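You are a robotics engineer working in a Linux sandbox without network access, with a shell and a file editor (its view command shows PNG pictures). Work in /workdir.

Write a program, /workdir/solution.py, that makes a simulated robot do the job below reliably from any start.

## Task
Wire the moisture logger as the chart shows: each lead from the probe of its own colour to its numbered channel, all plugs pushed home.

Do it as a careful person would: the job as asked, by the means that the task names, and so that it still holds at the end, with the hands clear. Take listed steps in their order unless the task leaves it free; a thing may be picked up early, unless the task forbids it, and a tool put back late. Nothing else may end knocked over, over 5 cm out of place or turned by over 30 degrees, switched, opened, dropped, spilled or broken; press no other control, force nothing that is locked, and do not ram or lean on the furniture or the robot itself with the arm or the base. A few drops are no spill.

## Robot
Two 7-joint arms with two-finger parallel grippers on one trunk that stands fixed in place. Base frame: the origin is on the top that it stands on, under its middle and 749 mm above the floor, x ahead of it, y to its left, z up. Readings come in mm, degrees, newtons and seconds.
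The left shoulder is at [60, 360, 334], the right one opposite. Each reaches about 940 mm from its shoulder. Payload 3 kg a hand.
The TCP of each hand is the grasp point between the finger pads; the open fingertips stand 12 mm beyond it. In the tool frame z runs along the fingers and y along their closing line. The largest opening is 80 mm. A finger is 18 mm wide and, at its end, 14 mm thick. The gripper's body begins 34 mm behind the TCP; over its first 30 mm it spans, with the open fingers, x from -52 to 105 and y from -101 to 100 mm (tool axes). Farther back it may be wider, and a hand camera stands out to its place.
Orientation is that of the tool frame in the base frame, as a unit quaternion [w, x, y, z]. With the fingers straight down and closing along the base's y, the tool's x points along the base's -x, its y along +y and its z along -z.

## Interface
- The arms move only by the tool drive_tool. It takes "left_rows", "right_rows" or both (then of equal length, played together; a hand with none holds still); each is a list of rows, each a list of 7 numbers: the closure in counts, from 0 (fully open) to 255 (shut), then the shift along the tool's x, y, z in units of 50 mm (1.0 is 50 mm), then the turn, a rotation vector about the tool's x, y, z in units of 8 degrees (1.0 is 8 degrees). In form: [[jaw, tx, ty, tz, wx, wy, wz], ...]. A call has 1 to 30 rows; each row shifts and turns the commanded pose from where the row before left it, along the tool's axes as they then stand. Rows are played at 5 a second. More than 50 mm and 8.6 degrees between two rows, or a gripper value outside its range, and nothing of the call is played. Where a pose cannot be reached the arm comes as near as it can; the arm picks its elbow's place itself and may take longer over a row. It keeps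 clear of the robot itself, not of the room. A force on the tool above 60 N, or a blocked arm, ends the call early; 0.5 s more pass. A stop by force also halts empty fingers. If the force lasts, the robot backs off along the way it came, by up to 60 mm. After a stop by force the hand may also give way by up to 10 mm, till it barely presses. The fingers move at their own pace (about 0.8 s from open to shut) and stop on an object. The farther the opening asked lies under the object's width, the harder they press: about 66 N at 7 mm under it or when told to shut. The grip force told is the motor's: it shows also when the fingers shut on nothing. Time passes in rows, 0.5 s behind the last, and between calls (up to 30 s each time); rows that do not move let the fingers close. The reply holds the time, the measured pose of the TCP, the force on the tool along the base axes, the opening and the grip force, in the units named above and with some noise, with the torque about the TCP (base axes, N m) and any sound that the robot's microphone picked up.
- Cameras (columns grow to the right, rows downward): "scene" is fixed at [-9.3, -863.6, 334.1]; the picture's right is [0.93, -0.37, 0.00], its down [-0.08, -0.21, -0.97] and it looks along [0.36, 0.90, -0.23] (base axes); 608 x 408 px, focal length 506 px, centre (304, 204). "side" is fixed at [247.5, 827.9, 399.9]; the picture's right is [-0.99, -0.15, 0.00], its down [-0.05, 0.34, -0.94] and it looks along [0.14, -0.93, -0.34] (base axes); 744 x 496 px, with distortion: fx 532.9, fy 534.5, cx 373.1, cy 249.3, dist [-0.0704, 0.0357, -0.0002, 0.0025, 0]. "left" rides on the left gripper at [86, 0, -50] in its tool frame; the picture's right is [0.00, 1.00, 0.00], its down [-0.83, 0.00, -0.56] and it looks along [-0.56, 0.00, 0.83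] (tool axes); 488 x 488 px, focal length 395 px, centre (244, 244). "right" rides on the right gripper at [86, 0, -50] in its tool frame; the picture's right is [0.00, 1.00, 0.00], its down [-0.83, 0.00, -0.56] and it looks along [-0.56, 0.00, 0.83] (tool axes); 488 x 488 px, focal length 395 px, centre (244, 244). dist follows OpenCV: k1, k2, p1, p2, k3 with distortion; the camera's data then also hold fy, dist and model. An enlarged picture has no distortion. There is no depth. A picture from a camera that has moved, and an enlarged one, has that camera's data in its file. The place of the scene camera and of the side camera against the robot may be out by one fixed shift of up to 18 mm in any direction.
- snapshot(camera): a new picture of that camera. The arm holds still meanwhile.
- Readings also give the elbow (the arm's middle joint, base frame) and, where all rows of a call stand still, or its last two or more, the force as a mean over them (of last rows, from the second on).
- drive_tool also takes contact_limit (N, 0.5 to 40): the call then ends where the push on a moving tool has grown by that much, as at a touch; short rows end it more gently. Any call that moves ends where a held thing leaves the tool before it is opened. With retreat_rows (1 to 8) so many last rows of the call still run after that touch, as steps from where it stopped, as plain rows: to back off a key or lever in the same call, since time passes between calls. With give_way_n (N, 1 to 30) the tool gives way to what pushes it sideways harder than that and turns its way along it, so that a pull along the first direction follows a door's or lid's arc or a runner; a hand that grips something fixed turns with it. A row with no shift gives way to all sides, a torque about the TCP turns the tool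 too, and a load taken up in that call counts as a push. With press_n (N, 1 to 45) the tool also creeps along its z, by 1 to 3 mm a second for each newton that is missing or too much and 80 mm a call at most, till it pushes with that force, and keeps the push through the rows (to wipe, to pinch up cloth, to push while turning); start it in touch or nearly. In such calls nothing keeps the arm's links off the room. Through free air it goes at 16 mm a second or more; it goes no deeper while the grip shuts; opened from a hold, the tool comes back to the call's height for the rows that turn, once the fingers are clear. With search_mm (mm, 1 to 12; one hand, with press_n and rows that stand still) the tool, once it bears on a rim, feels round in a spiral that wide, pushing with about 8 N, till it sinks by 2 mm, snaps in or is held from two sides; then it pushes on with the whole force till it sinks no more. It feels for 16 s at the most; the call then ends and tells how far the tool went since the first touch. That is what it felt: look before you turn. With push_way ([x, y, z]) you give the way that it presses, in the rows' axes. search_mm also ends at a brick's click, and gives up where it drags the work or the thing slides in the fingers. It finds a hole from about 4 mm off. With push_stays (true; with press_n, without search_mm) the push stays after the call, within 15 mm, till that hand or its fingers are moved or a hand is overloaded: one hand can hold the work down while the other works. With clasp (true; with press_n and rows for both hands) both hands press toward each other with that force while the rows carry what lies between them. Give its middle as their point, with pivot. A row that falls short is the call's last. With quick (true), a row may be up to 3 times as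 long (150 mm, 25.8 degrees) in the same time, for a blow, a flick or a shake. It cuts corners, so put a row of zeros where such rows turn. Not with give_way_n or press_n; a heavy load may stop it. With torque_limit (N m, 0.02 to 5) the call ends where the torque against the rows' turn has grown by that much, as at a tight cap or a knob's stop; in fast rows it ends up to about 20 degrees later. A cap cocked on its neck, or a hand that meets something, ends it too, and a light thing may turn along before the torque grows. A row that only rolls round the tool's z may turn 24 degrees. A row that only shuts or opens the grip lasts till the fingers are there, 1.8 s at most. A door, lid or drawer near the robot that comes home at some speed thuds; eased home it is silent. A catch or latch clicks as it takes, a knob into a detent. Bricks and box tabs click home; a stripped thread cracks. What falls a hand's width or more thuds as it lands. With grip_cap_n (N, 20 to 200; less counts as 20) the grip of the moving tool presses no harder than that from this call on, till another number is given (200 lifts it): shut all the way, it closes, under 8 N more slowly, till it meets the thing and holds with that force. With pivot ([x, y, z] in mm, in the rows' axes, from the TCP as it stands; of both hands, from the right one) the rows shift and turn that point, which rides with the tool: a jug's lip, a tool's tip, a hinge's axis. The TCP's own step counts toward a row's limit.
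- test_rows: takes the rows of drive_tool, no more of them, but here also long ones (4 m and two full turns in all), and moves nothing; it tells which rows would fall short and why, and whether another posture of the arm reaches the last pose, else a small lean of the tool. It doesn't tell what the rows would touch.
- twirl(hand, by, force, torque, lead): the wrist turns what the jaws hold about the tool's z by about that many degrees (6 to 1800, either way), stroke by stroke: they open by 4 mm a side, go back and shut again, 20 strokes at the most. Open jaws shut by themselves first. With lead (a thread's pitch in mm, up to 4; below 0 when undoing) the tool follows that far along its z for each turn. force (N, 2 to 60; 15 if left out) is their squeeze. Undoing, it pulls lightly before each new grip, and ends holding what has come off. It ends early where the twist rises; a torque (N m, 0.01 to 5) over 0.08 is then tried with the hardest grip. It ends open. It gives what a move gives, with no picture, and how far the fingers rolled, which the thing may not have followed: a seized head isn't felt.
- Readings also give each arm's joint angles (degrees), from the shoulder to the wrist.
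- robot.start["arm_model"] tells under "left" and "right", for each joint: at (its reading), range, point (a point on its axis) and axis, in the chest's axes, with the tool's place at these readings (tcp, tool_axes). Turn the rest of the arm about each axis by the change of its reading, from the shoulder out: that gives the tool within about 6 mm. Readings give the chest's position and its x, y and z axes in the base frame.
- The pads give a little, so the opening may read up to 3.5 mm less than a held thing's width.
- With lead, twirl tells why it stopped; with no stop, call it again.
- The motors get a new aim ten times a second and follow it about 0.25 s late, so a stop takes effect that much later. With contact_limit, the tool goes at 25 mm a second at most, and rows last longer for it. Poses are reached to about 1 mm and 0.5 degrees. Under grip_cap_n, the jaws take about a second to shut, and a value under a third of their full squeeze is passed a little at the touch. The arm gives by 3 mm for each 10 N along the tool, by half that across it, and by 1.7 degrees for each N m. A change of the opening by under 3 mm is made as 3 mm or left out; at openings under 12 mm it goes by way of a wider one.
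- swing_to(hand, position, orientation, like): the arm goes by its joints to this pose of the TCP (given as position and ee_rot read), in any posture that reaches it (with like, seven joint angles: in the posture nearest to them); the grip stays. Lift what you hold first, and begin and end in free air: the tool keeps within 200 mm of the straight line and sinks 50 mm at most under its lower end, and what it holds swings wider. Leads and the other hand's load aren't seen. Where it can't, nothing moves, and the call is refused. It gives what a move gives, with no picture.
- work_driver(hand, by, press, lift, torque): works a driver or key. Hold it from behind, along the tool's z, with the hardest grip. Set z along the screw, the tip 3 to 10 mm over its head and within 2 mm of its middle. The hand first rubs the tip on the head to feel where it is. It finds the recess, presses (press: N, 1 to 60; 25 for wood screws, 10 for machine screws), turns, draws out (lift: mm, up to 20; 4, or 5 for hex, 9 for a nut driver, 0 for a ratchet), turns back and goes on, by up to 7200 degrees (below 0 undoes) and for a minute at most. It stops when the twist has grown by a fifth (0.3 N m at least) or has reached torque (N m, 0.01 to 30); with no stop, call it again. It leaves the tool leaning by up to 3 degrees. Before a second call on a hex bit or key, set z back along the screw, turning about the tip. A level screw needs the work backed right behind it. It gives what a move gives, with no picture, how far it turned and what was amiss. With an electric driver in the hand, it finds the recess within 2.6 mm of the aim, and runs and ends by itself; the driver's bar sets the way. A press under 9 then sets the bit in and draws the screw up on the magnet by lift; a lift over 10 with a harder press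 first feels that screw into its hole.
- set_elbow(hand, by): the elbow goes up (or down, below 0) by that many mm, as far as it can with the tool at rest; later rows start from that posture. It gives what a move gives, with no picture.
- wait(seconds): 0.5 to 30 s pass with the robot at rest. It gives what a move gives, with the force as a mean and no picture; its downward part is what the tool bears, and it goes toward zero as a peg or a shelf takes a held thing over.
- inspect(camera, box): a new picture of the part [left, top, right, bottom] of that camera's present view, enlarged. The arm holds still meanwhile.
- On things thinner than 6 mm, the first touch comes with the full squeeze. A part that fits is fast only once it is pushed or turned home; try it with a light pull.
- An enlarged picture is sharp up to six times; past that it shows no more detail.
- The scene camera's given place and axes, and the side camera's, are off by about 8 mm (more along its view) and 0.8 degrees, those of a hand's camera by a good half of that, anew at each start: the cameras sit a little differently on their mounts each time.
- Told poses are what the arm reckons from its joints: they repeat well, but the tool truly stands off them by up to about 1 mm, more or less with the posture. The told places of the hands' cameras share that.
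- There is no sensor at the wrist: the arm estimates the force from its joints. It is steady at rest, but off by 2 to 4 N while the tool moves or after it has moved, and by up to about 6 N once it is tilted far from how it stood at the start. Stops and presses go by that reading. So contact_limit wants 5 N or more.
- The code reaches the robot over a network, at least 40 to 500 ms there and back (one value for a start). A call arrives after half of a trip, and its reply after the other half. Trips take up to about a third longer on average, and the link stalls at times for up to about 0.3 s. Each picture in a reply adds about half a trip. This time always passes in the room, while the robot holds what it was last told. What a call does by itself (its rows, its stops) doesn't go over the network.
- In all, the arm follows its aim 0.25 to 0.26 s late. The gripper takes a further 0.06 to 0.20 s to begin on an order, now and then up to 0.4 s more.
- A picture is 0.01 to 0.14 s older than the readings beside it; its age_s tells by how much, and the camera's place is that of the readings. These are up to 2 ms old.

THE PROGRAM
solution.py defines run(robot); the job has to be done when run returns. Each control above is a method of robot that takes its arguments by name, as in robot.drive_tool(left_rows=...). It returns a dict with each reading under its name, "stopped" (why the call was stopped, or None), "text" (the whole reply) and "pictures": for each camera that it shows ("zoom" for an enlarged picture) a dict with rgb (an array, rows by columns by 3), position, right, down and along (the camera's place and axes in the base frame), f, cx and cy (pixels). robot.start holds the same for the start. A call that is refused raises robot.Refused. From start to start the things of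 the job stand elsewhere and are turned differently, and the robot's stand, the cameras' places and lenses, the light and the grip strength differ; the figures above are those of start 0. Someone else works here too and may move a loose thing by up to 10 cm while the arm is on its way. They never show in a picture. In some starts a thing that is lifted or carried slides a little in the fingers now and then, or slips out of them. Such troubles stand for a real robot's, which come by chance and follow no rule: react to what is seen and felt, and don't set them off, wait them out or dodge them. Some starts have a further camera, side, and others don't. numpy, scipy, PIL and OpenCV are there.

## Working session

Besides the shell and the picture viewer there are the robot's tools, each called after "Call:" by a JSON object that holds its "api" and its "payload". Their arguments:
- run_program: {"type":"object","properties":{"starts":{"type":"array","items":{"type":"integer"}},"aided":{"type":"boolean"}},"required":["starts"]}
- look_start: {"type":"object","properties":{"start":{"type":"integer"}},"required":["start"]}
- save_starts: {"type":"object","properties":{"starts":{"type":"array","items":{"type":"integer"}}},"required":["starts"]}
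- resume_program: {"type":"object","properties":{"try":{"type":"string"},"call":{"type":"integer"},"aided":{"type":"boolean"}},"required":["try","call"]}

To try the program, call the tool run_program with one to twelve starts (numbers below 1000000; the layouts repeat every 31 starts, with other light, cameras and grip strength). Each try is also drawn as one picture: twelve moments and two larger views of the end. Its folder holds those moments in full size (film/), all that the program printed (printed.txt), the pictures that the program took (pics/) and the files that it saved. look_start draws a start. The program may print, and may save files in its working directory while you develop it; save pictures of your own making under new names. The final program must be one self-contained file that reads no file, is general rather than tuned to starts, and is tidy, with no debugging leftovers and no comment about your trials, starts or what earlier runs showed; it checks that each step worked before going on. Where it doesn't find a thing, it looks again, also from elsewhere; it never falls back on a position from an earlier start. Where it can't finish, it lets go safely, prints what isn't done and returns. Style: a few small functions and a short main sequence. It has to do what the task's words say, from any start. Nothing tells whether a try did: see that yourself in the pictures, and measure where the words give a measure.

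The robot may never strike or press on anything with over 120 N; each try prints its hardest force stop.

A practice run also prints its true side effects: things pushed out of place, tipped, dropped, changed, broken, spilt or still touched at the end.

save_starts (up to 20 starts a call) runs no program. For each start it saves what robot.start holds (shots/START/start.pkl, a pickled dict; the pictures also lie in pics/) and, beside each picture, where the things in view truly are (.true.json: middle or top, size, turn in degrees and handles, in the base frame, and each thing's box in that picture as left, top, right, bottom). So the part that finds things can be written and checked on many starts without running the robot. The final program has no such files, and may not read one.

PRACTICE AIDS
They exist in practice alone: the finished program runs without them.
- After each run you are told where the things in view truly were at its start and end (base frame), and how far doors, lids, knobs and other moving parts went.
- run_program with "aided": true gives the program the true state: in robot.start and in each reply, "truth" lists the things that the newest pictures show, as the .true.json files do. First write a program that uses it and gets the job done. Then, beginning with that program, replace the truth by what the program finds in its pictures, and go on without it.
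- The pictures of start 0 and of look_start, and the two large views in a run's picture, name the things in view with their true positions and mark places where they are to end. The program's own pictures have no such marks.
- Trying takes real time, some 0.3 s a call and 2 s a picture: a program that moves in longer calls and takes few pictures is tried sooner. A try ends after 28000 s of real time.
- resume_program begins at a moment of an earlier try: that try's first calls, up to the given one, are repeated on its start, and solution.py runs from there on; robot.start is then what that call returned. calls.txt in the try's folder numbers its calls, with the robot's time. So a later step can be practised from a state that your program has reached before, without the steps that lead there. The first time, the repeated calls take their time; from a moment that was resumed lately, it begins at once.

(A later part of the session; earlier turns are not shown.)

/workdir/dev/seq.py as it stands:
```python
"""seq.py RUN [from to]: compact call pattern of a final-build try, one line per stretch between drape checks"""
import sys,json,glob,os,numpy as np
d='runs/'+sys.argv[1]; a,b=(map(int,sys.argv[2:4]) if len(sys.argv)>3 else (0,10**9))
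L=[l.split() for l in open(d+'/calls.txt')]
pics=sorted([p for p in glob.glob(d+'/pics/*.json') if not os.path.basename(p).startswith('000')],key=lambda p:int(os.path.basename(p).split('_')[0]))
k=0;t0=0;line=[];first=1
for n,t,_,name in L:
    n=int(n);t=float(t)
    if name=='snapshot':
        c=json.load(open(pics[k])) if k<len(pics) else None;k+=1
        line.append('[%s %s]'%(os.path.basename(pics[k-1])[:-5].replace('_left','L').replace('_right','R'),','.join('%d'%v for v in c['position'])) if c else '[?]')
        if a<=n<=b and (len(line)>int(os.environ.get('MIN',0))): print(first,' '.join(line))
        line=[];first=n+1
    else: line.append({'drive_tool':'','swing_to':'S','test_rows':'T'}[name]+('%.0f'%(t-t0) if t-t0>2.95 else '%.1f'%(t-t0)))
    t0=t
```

```bash
cd /workdir && cp solution.py dev/final_039.py && cp -r src dev/src_039 && cat > solution.py <<'EOF'
def run(robot):
    print(robot.start["text"])
EOF
MIN=9 python3 dev/seq.py 039_start3105 | sed 's/\( [12]\.[0789]\)\{5,\}/ .../g' | cut -c1-150 | awk 'NR>0' | head -120
```

```text
101 4 S2.3 T0.4 2.0 4 2.4 1.3 1.0 13 1.3 2.1 1.3 14 1.0 [142R 204,41,390]
131 5 S4 T0.3 2.0 4 2.3 1.4 1.0 11 1.2 2.3 1.5 13 1.0 [177R 245,79,390]
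161 4 S4 T0.3 2.3 4 2.3 1.4 1.0 10 1.3 2.1 1.5 15 1.1 [211R 288,132,364]
191 4 S5 T0.3 2.2 3 2.5 1.6 1.7 2.1 1.4 13 1.2 [242R 319,194,361]
219 4 S1.6 T0.3 2.2 3 2.0 1.8 2.0 2.2 1.4 14 1.5 [272R 477,171,414]
247 4 S2.7 T0.3 2.4 3 2.0 2.0 1.0 23 1.5 2.2 1.4 9 1.3 1.8 2.4 1.3 [307R 181,-93,232]
284 4 S3 T0.4 2.0 4 2.3 1.6 1.0 42 1.0 1.3 4 1.4 11 1.2 [345R 158,-724,389]
316 4 S2.8 T0.4 2.6 3 2.0 1.6 2.1 2.1 1.5 12 1.3 [376L 379,282,360]
345 2.8 S4 T0.4 S1.0 T0.4 S2.5 T0.4 2.1 4 2.4 1.4 1.1 34 1.1 1.2 2.2 1.4 13 1.1 [414R 333,-265,364]
380 5 S1.7 T0.3 2.0 4 1.0 2.3 1.3 12 1.0 [441R 335,-389,429]
406 5 S1.8 T0.3 2.1 4 2.3 1.2 1.1 27 1.2 2.2 1.3 13 1.0 [473R 277,-86,390]
554 4 S4 T0.3 2.1 4 2.0 1.4 1.8 2.2 1.4 13 1.0 [627R 311,159,363]
596 4 S4 S2.6 T0.4 2.0 4 2.3 1.3 1.4 2.2 1.5 13 1.5 [671L 272,118,411]
723 5 S4 T0.3 2.1 3 2.1 1.7 1.2 13 1.2 2.2 1.4 12 1.4 [801L 248,-116,389]
753 4 S2.4 T0.4 2.8 4 2.4 1.3 1.0 10 1.4 6 1.8 1.9 1.7 1.6 1.3 2.1 1.5 11 1.5 [838L 358,-102,364]
789 5 S2.1 T0.4 2.0 4 2.2 1.6 1.1 18 1.2 1.2 2.2 1.2 13 1.2 [870L 307,-37,389]
821 4 S2.1 T0.4 2.0 4 2.1 1.7 1.0 15 1.2 1.3 2.1 1.5 12 1.2 [903R 201,-161,389]
940 S5 S1.7 S4 T0.4 S2.3 T0.5 S2.9 1.1 1.0 1.0 1.1 1.5 1.0 1.2 1.0 1.1 1.0 1.0 1.1 S4 T0.4 S1.2 T0.3 S4 1.1 1.0 1.1 1.1 1.0 1.0 1.0 1.1 1.6 [1058R 195
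1002 S5 T0.4 S4 1.0 1.0 1.1 1.1 1.6 1.1 1.0 1.0 1.1 1.1 1.0 1.1 1.6 [1108R 195,-300,108]
1051 4 1.0 1.1 1.0 1.5 1.6 1.0 1.1 1.1 1.1 1.0 1.1 1.0 1.1 1.0 1.0 1.7 [1160R 195,-300,107]
1081 1.8 1.1 1.1 1.0 S2.8 T0.3 S2.8 1.1 1.0 1.0 1.1 1.6 1.1 1.0 1.0 1.1 1.1 1.0 1.0 S4 T0.3 S1.3 T0.3 S4 1.0 1.1 1.0 1.0 1.1 1.0 1.0 1.2 S2.7 1.1 [120
1129 4 1.1 1.0 1.0 1.5 1.1 1.0 1.0 1.2 1.0 1.0 1.0 1.1 1.0 1.0 1.1 1.4 [1241R 195,-300,107]
1179 2.4 1.0 1.1 1.0 1.6 1.0 1.1 1.0 1.1 1.0 1.1 1.0 1.0 1.1 1.0 1.1 1.6 [1293R 195,-300,107]
1209 1.8 1.0 1.0 1.1 S2.7 T0.4 S4 1.1 1.1 1.0 1.0 1.6 1.0 1.1 1.0 1.1 1.1 1.0 1.1 S4 T0.3 S1.3 T0.3 S4 1.0 1.0 1.1 1.0 1.1 1.0 1.0 1.1 S2.8 1.0 [1341L
1292 4 1.0 1.1 1.0 1.1 1.0 1.0 1.0 1.1 1.1 1.0 1.1 1.1 1.0 1.0 1.1 1.7 [1420R 195,-301,107]
1322 1.7 1.1 1.0 1.1 S2.7 T0.3 S2.7 1.1 1.1 1.0 1.1 1.6 1.1 1.0 1.1 1.0 1.1 1.0 1.1 S4 T0.4 S1.2 T0.3 S4 1.1 1.0 1.0 1.1 1.0 1.1 1.0 1.1 S2.7 1.1 [146
1366 S3 S4 1.0 1.0 1.1 1.1 1.0 1.2 1.1 1.0 S2.9 S2.6 1.1 [1498L 342,241,441]
1393 4 1.0 1.1 1.0 1.5 1.1 1.1 1.1 1.0 1.1 1.1 1.0 1.1 1.0 1.1 1.1 1.4 [1532R 195,-300,107]
1443 2.6 1.0 1.0 1.0 1.6 1.0 1.1 1.0 1.1 1.0 1.1 1.2 1.0 1.1 1.0 1.1 1.6 [1584R 195,-300,107]
1499 5 S5 T0.4 S1.6 T0.4 S1.0 T0.4 S2.3 1.1 [1632L 367,-130,390]
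1522 2.7 1.0 1.1 1.1 1.5 1.0 1.0 1.1 1.1 1.0 1.0 1.1 1.0 1.1 1.0 1.0 1.6 [1666R 195,-300,107]
1558 3 1.0 1.0 1.1 1.4 1.0 1.1 1.0 1.6 1.0 1.1 1.1 1.0 1.1 1.0 1.0 1.5 [1702R 195,-300,107]
1596 7 S5 T0.3 S5 T0.3 S1.8 T0.3 S4 1.0 [1732L 368,-130,390]
1648 S4 S2.1 T0.3 2.1 4 2.3 1.9 1.1 26 1.2 2.2 1.5 13 1.2 [1810L 367,371,389]
1692 S6 S1.8 S3 1.0 1.1 1.1 1.0 1.5 1.8 1.0 1.0 1.6 [1871R 195,-300,107]
1733 S4 T0.4 S2.9 1.3 1.1 1.0 1.1 1.5 1.1 1.0 1.1 1.0 1.1 1.0 1.0 1.8 [1920R 195,-299,108]
1782 5 1.0 1.0 1.1 1.5 1.1 1.1 1.1 1.0 1.0 1.0 1.1 1.0 1.1 1.0 1.1 1.4 [1972R 195,-299,108]
1828 S5 S1.8 S3 1.0 1.0 1.0 1.1 1.6 1.0 1.0 1.1 1.6 [2022R 195,-300,107]
1869 S5 T0.3 2.1 4 2.3 1.2 1.1 10 1.3 2.1 1.4 13 1.1 [2068L 232,104,388]
1901 2.8 1.0 1.1 1.0 1.5 1.1 1.1 1.1 1.0 1.1 1.0 1.1 1.1 1.0 1.1 1.0 1.5 [2106R 195,-299,107]
1947 S4 T0.3 2.1 4 2.4 1.4 1.0 14 1.3 2.1 1.5 7 1.3 1.1 8 1.1 [2156L 214,85,389]
1978 S3 T0.4 S2.9 1.0 1.1 1.0 1.0 1.6 1.1 1.0 1.1 S2.7 T0.4 S2.6 1.0 [2190L 367,-130,390]
2025 5 1.0 1.0 1.0 1.6 1.0 1.0 1.1 1.1 1.0 1.1 1.0 1.1 1.0 1.0 1.1 1.6 [2245R 196,-299,107]
2075 5 1.0 1.1 1.1 1.5 1.0 1.1 1.0 1.1 1.0 1.0 1.0 1.0 1.1 1.0 1.1 1.6 [2298R 196,-299,107]
2143 2.7 1.1 1.0 1.0 1.6 1.1 1.1 1.0 1.1 1.0 1.1 1.1 1.0 1.1 1.0 1.0 1.5 [2368R 196,-299,107]
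2211 4 1.1 1.0 1.1 1.5 1.0 1.1 1.1 1.1 1.0 1.0 1.1 1.0 1.0 1.1 1.0 1.5 [2442R 196,-299,108]
2261 4 1.0 1.2 1.0 1.7 1.1 1.0 1.1 2.7 1.0 1.1 1.0 1.1 1.0 1.0 1.1 1.6 [2495R 196,-299,107]
2311 4 1.1 1.1 1.0 1.5 1.1 1.0 1.1 1.0 1.1 1.1 1.0 1.1 1.0 1.0 1.0 1.7 [2547R 196,-299,107]
2361 6 1.0 1.0 1.0 1.6 1.0 1.1 1.0 1.0 1.1 1.0 1.1 1.0 1.0 1.1 1.1 1.6 [2599R 196,-299,107]
2426 5 S2.5 S2.0 S4 T0.3 2.1 3 2.4 2.0 1.0 23 1.2 2.2 1.2 13 1.2 [2674L 134,91,428]
2461 6 1.1 1.1 1.0 1.6 1.0 1.1 1.1 1.0 1.0 1.1 1.0 1.1 1.0 1.1 1.1 1.4 [2712R 196,-299,108]
2511 6 1.1 1.0 1.0 1.6 1.0 1.1 1.0 1.1 ... 1.2 1.1 1.4 [2764R 196,-300,107]
2557 S7 T0.4 S2.9 1.0 1.1 1.0 1.0 1.6 1.0 1.1 1.1 S6 T0.3 S5 1.1 [2813L 367,-129,390]
2604 7 1.0 1.0 1.1 1.6 1.0 1.1 1.0 1.1 1.0 1.1 1.0 1.1 1.0 1.0 1.1 1.5 [2868R 196,-300,107]
2654 7 1.0 1.0 1.1 1.7 1.0 1.1 1.0 1.0 1.1 1.1 1.1 1.0 1.1 1.0 1.1 1.6 [2920R 196,-299,107]
2721 6 1.1 1.0 1.1 1.6 1.1 1.0 1.0 S2.9 S2.9 1.1 1.0 1.0 1.1 1.0 1.0 1.1 1.0 1.9 [2998R 196,-299,107]
2773 2.5 1.1 1.0 1.0 2.2 1.0 1.0 1.0 1.1 1.0 1.0 1.1 1.0 1.1 1.0 1.1 1.6 [3050R 195,-299,107]
2820 5 S1.5 T0.3 2.3 3 2.3 1.3 1.0 9 1.4 2.1 1.3 10 1.5 [3096L 337,334,428]
2867 2.6 1.0 1.1 1.1 1.6 1.0 1.1 1.1 1.1 1.0 1.0 1.1 1.0 1.0 1.1 1.1 1.6 [3151R 195,-299,108]
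2945 5 S1.4 T0.4 2.0 3 2.3 2.0 1.0 22 1.3 2.1 1.4 12 1.5 [3238L 266,192,428]
2978 2.4 1.1 1.0 1.0 1.6 1.0 5 S5 T0.5 2.2 4 1.4 1.6 2.2 1.4 12 1.5 [3276R 350,95,364]
3027 4 S3 T0.3 2.1 4 1.5 1.6 2.2 1.4 12 1.1 [3320R 350,111,389]
3076 6 S1.9 T0.4 2.1 4 2.1 1.4 1.1 10 1.2 1.2 2.3 1.4 12 1.2 [3373L 194,-31,389]
3108 4 S2.0 T0.4 2.0 3 2.3 1.3 1.0 13 1.3 2.1 1.4 14 1.2 [3405R 404,143,389]
3154 3 S6 T0.3 S5 T0.4 S5 T0.4 S4 1.0 [3446R 331,98,397]
3174 4 S2.0 T0.3 2.1 4 2.6 1.7 1.0 14 1.4 2.2 1.5 13 1.2 [3471R 277,75,390]
3204 4 S3 T0.4 2.0 4 2.0 1.5 1.0 15 1.3 1.2 2.2 1.4 12 1.0 [3502R 118,-63,389]
3242 5 S1.8 T0.4 2.4 4 2.3 1.3 1.1 6 4 1.2 4 1.5 12 1.1 [3541R 294,156,429]
3273 4 S2.1 T0.3 2.1 3 2.0 1.4 1.0 14 1.2 2.2 1.6 12 1.3 [3571R 223,-10,390]
3304 4 S2.1 T0.4 2.0 4 2.0 1.4 1.0 15 1.2 2.2 1.5 13 1.0 [3602L 163,160,389]
3335 2.8 S3 T0.3 2.0 4 2.2 1.2 1.1 34 1.4 7 ... 1.6 1.3 2.6 1.2 11 1.6 [3645R 530,-440,389]
3377 4 S5 T0.3 2.2 3 2.6 1.7 1.0 9 1.5 2.1 1.5 14 1.5 [3676L 430,-201,389]
3407 4 S2.6 T0.4 2.2 3 2.0 1.2 1.4 2.2 1.4 12 1.4 [3704L 415,-181,389]
3435 3 S4 T0.3 2.2 3 2.4 1.9 1.0 16 1.2 2.1 1.5 12 1.7 [3734L 114,3,389]
3466 3 S4 T0.4 2.2 4 2.4 1.6 1.1 13 1.5 5 ... 1.6 1.7 2.1 1.5 12 1.6 [3778R 316,178,366]
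3508 3 S1.8 T0.3 2.0 4 2.3 1.4 1.1 20 1.5 7 1.9 1.6 1.6 1.3 2.1 1.3 11 1.6 [3813R 536,-63,401]
3543 4 S2.6 S4 T0.3 2.3 4 2.0 1.3 1.6 2.2 1.4 14 1.2 [3842L 399,-159,389]
3572 5 S6 T0.3 2.8 4 2.1 1.4 1.1 18 1.3 2.2 1.4 13 1.3 [3872L 95,10,388]
3602 3 S4 T0.3 2.3 4 2.0 1.3 1.0 19 1.5 6 2.0 1.6 1.6 1.3 2.1 1.4 11 1.5 [3907L 365,40,365]
3637 4 S1.8 T0.3 2.1 4 2.4 1.4 1.1 24 1.4 6 1.8 1.7 1.6 1.3 2.2 1.4 11 1.5 [3943L 566,357,389]
3678 S5 S2.8 T0.4 1.8 4 1.3 ... 51 10 1.2 1.2 2.2 1.4 12 1.6 [3995L 279,-21,363]
3725 4 S1.8 T0.3 2.2 4 2.4 1.6 1.0 13 1.2 2.2 1.4 13 1.4 [4026R 206,-47,389]
3756 4 S4 T0.3 2.1 4 2.0 1.3 1.1 14 1.4 7 1.9 1.7 1.6 1.4 2.2 1.4 11 1.5 [4063L 535,-112,400]
3792 2.9 S3 T0.3 2.3 4 2.3 1.3 1.0 14 1.5 5 1.8 1.6 1.7 1.7 1.8 2.1 1.5 11 1.7 [4100R 354,155,379]
3829 2.7 S2.5 T0.4 2.3 4 2.1 1.2 1.0 21 1.4 6 1.9 1.6 1.3 2.2 1.4 14 1.6 [4135L 270,-195,367]
3864 2.7 S2.4 T0.4 2.1 4 2.4 1.4 1.1 13 1.5 6 1.9 1.6 1.7 1.2 2.2 1.4 11 1.5 [4171R 363,-7,364]
3899 4 S3 S4 T0.3 2.1 4 2.3 1.5 1.0 11 1.2 2.2 1.4 13 1.3 [4202L 354,-97,388]
3931 2.8 S6 T0.3 2.4 4 2.3 1.2 1.1 12 6 1.4 7 1.8 1.7 1.6 1.3 2.2 1.2 11 1.6 [4240R 371,88,368]
3967 4 S1.9 T0.3 2.0 4 1.9 1.3 1.0 10 1.3 2.1 1.4 13 1.1 [4270R 342,-84,390]
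3998 2.7 S2.2 T0.3 2.1 4 2.0 1.3 1.1 16 1.4 5 ... 1.2 2.2 1.4 12 1.6 [4313L 309,-175,377]
4040 3 S2.1 T0.3 2.2 4 2.5 1.3 1.1 11 1.4 4 ... 2.2 1.4 11 1.5 [4353L 525,-154,401]
4067 S4 S5 1.9 4 1.4 ... 1.6 ... 1.6 1.6 1.2 2.1 1.4 11 1.5 [4383R 491,-437,389]
4097 S7 2.0 4 1.5 1.8 2.0 2.3 ... 1.6 ... 1.6 1.7 1.6 1.2 2.2 1.4 12 1.2 [4422R 299,189,364]
4135 S6 1.9 4 1.3 1.9 2.4 1.8 1.9 1.9 1.8 2.3 1.9 1.8 1.9 1.6 ... 1.2 2.2 1.4 11 1.0 [4453R 513,-60,401]
4166 S6 1.8 4 1.2 ... 1.6 1.6 ... 1.6 1.7 1.6 1.7 1.7 2.1 1.5 11 1.2 [4490R 338,164,378]
4203 S2.1 1.9 4 1.2 ... 1.6 ... 1.6 1.5 2.1 1.7 11 1.6 [4521R 338,-5,364]
4234 S1.9 1.9 4 1.2 ... 2.5 1.8 1.9 1.7 1.6 1.6 ... 1.6 1.6 1.6 1.4 2.2 1.5 11 1.3 [4555R 344,89,365]
4268 S3 S2.8 1.8 4 1.3 ... 2.4 1.8 1.9 1.6 ... 1.6 1.3 2.1 1.5 11 1.2 [4586L 340,42,364]
4299 S6 1.9 4 1.3 1.8 1.8 1.8 2.5 1.9 1.8 2.6 ... 1.6 1.6 1.3 2.1 1.4 11 1.6 [4614L 534,357,388]
4326 S3 2.6 4 1.2 1.9 2.4 1.8 1.9 1.8 1.8 2.3 1.9 1.9 1.8 1.6 1.6 ... 1.6 2.4 2.0 2.2 1.3 11 1.3 [4646L 510,-112,401]
4358 S6 2.1 4 1.3 ... 2.3 1.9 1.9 1.8 1.9 1.6 1.7 1.6 ... 2.3 1.7 1.6 1.2 2.2 1.4 13 1.2 [4682L 252,-204,364]
4394 S1.6 1.9 4 1.5 ... 2.3 ... 1.6 1.7 1.6 1.2 2.3 1.4 12 1.6 [4712L 301,-181,376]
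4424 S6 1.9 4 1.2 1.9 1.9 1.9 2.4 ... 1.6 1.3 2.1 1.5 11 1.3 [4744L 506,-158,400]
```

Call:
{"api": "resume_program", "payload": {"try": "039_start3111", "call": 991}}

```text
start 3111: the program ran to its end; ended at 2330 s after 0 calls; force stops 0; side effects: mp black lead b is still touched; picture: runs/040_start3111/film.png
truly, at the start (base frame, mm): red lead middle [401.0, -17.0, -1.0]; red plug middle [406.0, 251.0, 3.0], turned -1.0 degrees; red plug middle [395.0, -285.0, 3.0], turned 178.0 degrees; yellow lead middle [180.0, -10.0, 0.0]; yellow plug middle [303.0, 207.0, 3.0], turned 178.0 degrees; yellow plug middle [157.0, -257.0, 3.0], turned 26.0 degrees; green lead middle [424.0, -134.0, -1.0]; green plug middle [433.0, 132.0, 3.0], turned -170.0 degrees; green plug middle [379.0, -396.0, 3.0], turned -14.0 degrees; blue lead middle [316.0, -140.0, 0.0]; blue plug middle [310.0, 102.0, 3.0], turned -131.0 degrees; blue plug middle [269.0, -395.0, 3.0], turned 5.0 degrees; white lead middle [340.0, -54.0, -1.0]; white plug middle [350.0, 214.0, 3.0], turned -2.0 degrees; white plug middle [329.0, -322.0, 3.0], turned 177.0 degrees; black lead middle [193.0, -81.0, -1.0]
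truly, at the end (base frame, mm): red lead middle [347.0, 87.0, 17.0]; red plug middle [458.0, 261.0, 44.0], turned -92.0 degrees; red plug middle [447.0, -67.0, 44.0], turned -92.0 degrees; yellow lead middle [339.0, 10.0, 19.0]; yellow plug middle [455.0, 171.0, 44.0], turned 88.0 degrees; yellow plug middle [444.0, -163.0, 44.0], turned 88.0 degrees; green lead middle [337.0, -63.0, 14.0]; green plug middle [452.0, 81.0, 44.0], turned 87.0 degrees; green plug middle [443.0, -211.0, 44.0], turned -93.0 degrees; blue lead middle [332.0, -185.0, 21.0]; blue plug middle [449.0, -19.0, 44.0], turned 89.0 degrees; blue plug middle [438.0, -358.0, 44.0], turned 88.0 degrees; white lead middle [356.0, -277.0, 19.0]; white plug middle [446.0, -115.0, 44.0], turned 86.0 degrees; white plug middle [435.0, -448.0, 44.0], turned 88.0 degrees; black lead middle [119.0, 53.0, -1.0]
t: 2330.2
left_position: [236.9, -130.9, 22.3]
left_ee_rot: [-0.291, 0.016, 0.957, 0.003]
left_ft_force: [-0.7, -1.3, 3.4]
left_torque: [0.04, -0.32, -0.04]
left_grip_width: 33.1
left_grip_force: 21.7
left_joint angles: [40.0, 38.9, 22.8, 117.9, 20.3, 45.8, 41.7]
left_elbow: [236.9, 170.0, 532.1]
right_position: [386.4, -311.8, 723.9]
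right_ee_rot: [0.0, -0.074, 0.997, 0.001]
right_ft_force: [-1.4, -1.1, 0.7]
right_torque: [0.03, -0.08, 0.12]
right_grip_width: 79.8
right_grip_force: 0.1
right_joint angles: [7.4, -21.8, 0.6, 80.0, 0.3, 121.8, -0.3]
right_elbow: [19.1, -363.9, 658.1]
left joints allow a turn about the tool's z of: [300.0, -90.0]
chest position: [-0.1, -0.0, 333.9]
chest axes: [[1.0, 0.0, 0.0], [0.0, 1.0, 0.0], [0.0, 0.0, 1.0]]
```

```bash
cd /workdir; python3 dev/seq.py 039_start3105 400 600 | cut -c1-170; python3 dev/seq.py 039_start3105 830 1010 | cut -c1-220;  python3 dev/seq.py 039_start3105 2940 3030 | cut -c1-170
```

```text
399 S1.8 1.0 [453R 330,98,397]
402 S8 1.6 1.1 [457R 303,-468,251]
406 5 S1.8 T0.3 2.1 4 2.3 1.2 1.1 27 1.2 2.2 1.3 13 1.0 [473R 277,-86,390]
421 1.6 [475R 277,-86,390]
423 16 1.4 13 1.0 [481R 282,-17,389]
428 1.6 [483R 282,-17,389]
430 19 1.3 13 1.0 [488R 272,-158,391]
435 1.4 [490R 272,-158,391]
437 22 1.5 13 1.0 [496R 286,53,390]
442 1.7 [498R 286,53,390]
444 23 2.3 1.2 13 1.1 [505R 270,-226,390]
450 1.6 [507R 270,-226,390]
452 21 1.2 13 1.1 [512R 333,-92,390]
457 1.6 [514R 333,-92,390]
459 19 1.5 13 1.0 [520R 337,-20,390]
464 1.4 [522R 337,-20,390]
466 20 1.5 13 1.0 [527R 330,-161,390]
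471 1.6 [529R 330,-161,390]
473 23 1.4 13 1.0 [535R 343,51,389]
478 1.5 [537R 343,51,390]
480 24 2.3 1.4 13 1.1 [543R 323,-231,390]
486 1.5 [545R 323,-231,390]
488 S6 1.1 [549R 368,-277,440]
491 S4 1.0 [552R 267,4,439]
494 S1.7 1.0 [555R 330,98,397]
497 S6 S4 1.7 1.1 [560L 348,-212,260]
502 3 S3 1.1 [564L 367,-130,390]
506 S2.5 1.1 [567L 263,-53,439]
509 S4 1.1 [570L 341,240,440]
512 S4 S2.7 1.1 [574R 368,-276,440]
516 S4 1.1 [577R 267,4,439]
519 S1.8 1.0 [580R 332,98,397]
522 S5 1.6 1.1 [584R 411,221,262]
526 3 S2.8 1.0 [589R 331,98,397]
530 S1.7 1.1 [592R 266,4,438]
533 S3 1.1 [595R 369,-276,439]
536 S6 1.8 1.0 [599R 450,240,262]
540 4 S2.3 1.0 [603R 331,98,397]
544 S1.7 1.0 [606R 267,4,438]
547 S4 1.0 [609R 369,-276,439]
550 S6 1.9 1.0 [613R 430,225,253]
554 4 S4 T0.3 2.1 4 2.0 1.4 1.8 2.2 1.4 13 1.0 [627R 311,159,363]
567 1.6 [629R 310,159,364]
569 S3 1.1 [632R 331,97,397]
572 S1.7 1.0 [635R 268,4,438]
575 S4 1.0 [638R 368,-276,440]
578 S6 1.6 1.0 [642R 355,53,251]
582 4 S1.6 1.1 [646R 331,98,397]
586 S1.8 1.1 [649R 267,4,439]
589 S3 1.1 [652R 368,-276,440]
592 S6 1.7 1.0 [656R 313,86,260]
821 4 S2.1 T0.4 2.0 4 2.1 1.7 1.0 15 1.2 1.3 2.1 1.5 12 1.2 [903R 201,-161,389]
837 1.6 [905R 201,-161,389]
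839 16 1.8 12 1.2 [910R 207,-93,389]
844 1.6 [912R 207,-93,389]
846 18 1.9 15 1.2 [917R 229,-209,390]
851 1.7 [919R 229,-209,390]
853 22 1.9 12 1.3 [925R 207,-22,390]
858 1.6 [927R 207,-22,390]
860 22 2.3 1.9 1.0 1.1 1.0 1.1 1.2 [936R 195,-300,107]
869 1.5 [938R 195,-300,107]
871 1.2 1.1 1.1 1.1 1.0 [944R 195,-300,107]
877 1.2 1.1 1.1 1.0 1.0 [950R 195,-300,107]
883 1.2 1.1 1.0 1.1 1.0 [956R 195,-300,107]
889 1.7 1.1 1.0 1.0 S2.9 1.0 [963L 342,241,440]
896 S2.8 1.4 [968L 196,183,433]
899 S3 1.0 [971L 368,-129,389]
902 3 [975L 368,-129,389]
904 S4 T0.4 S1.1 T0.4 S1.3 T0.3 S2.0 1.1 [984L 368,-129,390]
913 S3 1.4 [989L 185,95,430]
916 S2.7 1.0 [992L 343,240,440]
919 S6 1.5 [998L 202,186,430]
922 S6 T0.4 S1.1 T0.4 S1.4 T0.4 S2.1 1.1 [1007L 369,-129,390]
931 S3 1.4 [1012L 185,95,430]
934 S2.7 1.0 [1015L 343,240,439]
937 S6 1.5 [1020L 201,186,430]
940 S5 S1.7 S4 T0.4 S2.3 T0.5 S2.9 1.1 1.0 1.0 1.1 1.5 1.0 1.2 1.0 1.1 1.0 1.0 1.1 S4 T0.4 S1.2 T0.3 S4 1.1 1.0 1.1 1.1 1.0 1.0 1.0 1.1 1.6 [1058R 195,-300,107]
974 1.3 1.1 1.0 1.1 1.1 [1064R 195,-300,107]
980 1.1 1.1 1.0 1.1 1.0 [1070R 195,-300,107]
986 1.7 1.1 1.0 1.1 S2.8 1.0 [1077L 342,241,440]
993 S2.9 1.3 [1082L 195,183,434]
996 S3 1.0 [1085L 367,-129,390]
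999 S4 1.4 [1091L 200,79,428]
2938 S2.6 1.1 [3219L 342,240,440]
2941 S6 1.6 1.1 [3223L 358,343,263]
2945 5 S1.4 T0.4 2.0 3 2.3 2.0 1.0 22 1.3 2.1 1.4 12 1.5 [3238L 266,192,428]
2960 1.5 [3240L 266,192,428]
2962 S2.2 1.1 [3243L 342,240,440]
2965 S2.9 1.5 [3248L 196,183,434]
2968 S3 1.1 [3251L 367,-129,390]
2971 S6 1.0 1.0 1.0 1.0 1.2 [3258R 198,-297,110]
2978 2.4 1.1 1.0 1.0 1.6 1.0 5 S5 T0.5 2.2 4 1.4 1.6 2.2 1.4 12 1.5 [3276R 350,95,364]
2996 1.6 [3278R 350,95,364]
2998 S1.9 1.0 [3282R 331,98,397]
3001 S1.7 1.1 [3285R 266,4,438]
3004 S4 1.0 [3288R 368,-276,440]
3007 S6 S5 1.8 1.0 [3293L 338,-219,250]
3012 4 S3 1.0 [3297L 368,-129,390]
3016 S2.6 1.0 [3300L 263,-53,438]
3019 S4 1.1 [3303L 343,240,440]
3022 S9 S4 1.8 1.0 [3308R 312,209,250]
```

View /workdir/runs/039_start3105/film.png

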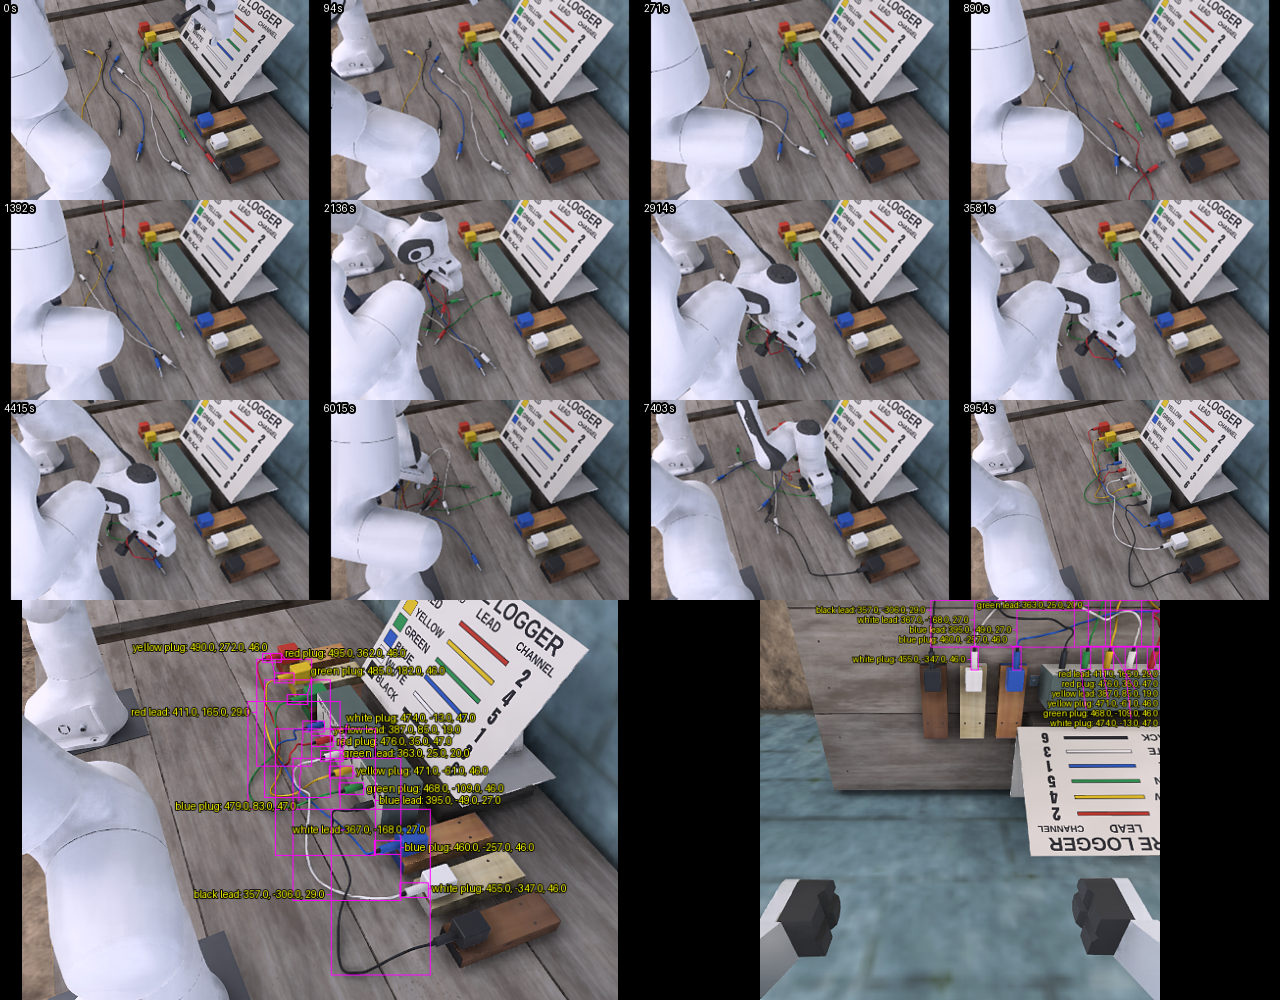

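```bash
cd /workdir && cat > dev/fp.py <<'EOF'
"""fp.py cols scale RUN n n n ...: montage of a final-build try's own pictures -> v/a.png"""
import sys,glob,cv2,numpy as np
cols,sc,d=int(sys.argv[1]),float(sys.argv[2]),sys.argv[3]
ims=[]
for n in sys.argv[4:]:
    if ':' in n: d,n=n.split(':')
    f=glob.glob('runs/%s/pics/%03d_*.png'%(d,int(n)))[0]
    im=cv2.resize(cv2.imread(f),None,fx=sc,fy=sc,interpolation=cv2.INTER_AREA)
    cv2.putText(im,f.split('/')[-1][:-4],(4,14),0,.5,(0,255,255),1); ims.append(im)
while len(ims)%cols: ims.append(0*ims[0])
cv2.imwrite('v/a.png',np.vstack([np.hstack(ims[i:i+cols]) for i in range(0,len(ims),cols)]))
EOF
python3 dev/seq.py 039_start3105 215 400 | cut -c1-130
```

```text
215 S5 2.1 1.0 [258R 473,264,262]
219 4 S1.6 T0.3 2.2 3 2.0 1.8 2.0 2.2 1.4 14 1.5 [272R 477,171,414]
232 1.4 [274R 477,171,414]
234 S3 1.0 [277R 331,98,397]
237 S1.7 1.0 [280R 267,3,438]
240 S3 1.1 [283R 369,-276,440]
243 S4 1.7 1.0 [287R 439,-369,263]
247 4 S2.7 T0.3 2.4 3 2.0 2.0 1.0 23 1.5 2.2 1.4 9 1.3 1.8 2.4 1.3 [307R 181,-93,232]
265 1.6 [309R 181,-93,232]
267 1.4 1.3 1.7 1.6 S6 1.1 [317R 368,-276,440]
274 S4 1.0 [320R 267,4,439]
277 S1.8 1.0 [323R 331,98,396]
280 S4 1.6 1.1 [327R 393,-56,251]
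284 4 S3 T0.4 2.0 4 2.3 1.6 1.0 42 1.0 1.3 4 1.4 11 1.2 [345R 158,-724,389]
300 1.6 [347R 158,-724,389]
302 S3 1.0 [350R 369,-276,440]
305 S3 1.1 [353R 267,3,438]
308 S1.7 1.0 [357R 330,98,397]
311 S5 S2.7 1.6 1.1 [362L 478,280,262]
316 4 S2.8 T0.4 2.6 3 2.0 1.6 2.1 2.1 1.5 12 1.3 [376L 379,282,360]
329 1.5 [378L 379,282,360]
331 S2.4 1.1 [381L 342,240,440]
334 S4 1.1 [384L 263,-53,438]
337 S2.6 1.1 [387L 367,-130,390]
340 S4 S2.5 1.7 1.1 [392R 254,-636,253]
345 2.8 S4 T0.4 S1.0 T0.4 S2.5 T0.4 2.1 4 2.4 1.4 1.1 34 1.1 1.2 2.2 1.4 13 1.1 [414R 333,-265,364]
365 1.6 [416R 333,-265,364]
367 S2.4 1.1 [419R 368,-276,440]
370 S3 1.0 [422R 267,4,438]
373 S1.7 1.1 [425R 330,98,397]
376 S6 1.8 1.1 [430R 378,-379,254]
380 5 S1.7 T0.3 2.0 4 1.0 2.3 1.3 12 1.0 [441R 335,-389,429]
391 1.7 [443R 335,-389,429]
393 S2.3 1.1 [446R 369,-276,440]
396 S3 1.0 [449R 267,4,438]
```

```bash
cd /workdir && python3 dev/fp.py 5 0.62 039_start3105 287 307 309 317 320 327 345 392 430 457 473 475 545 549 552 584 629 870 903 936
```

```text
(no output)
```

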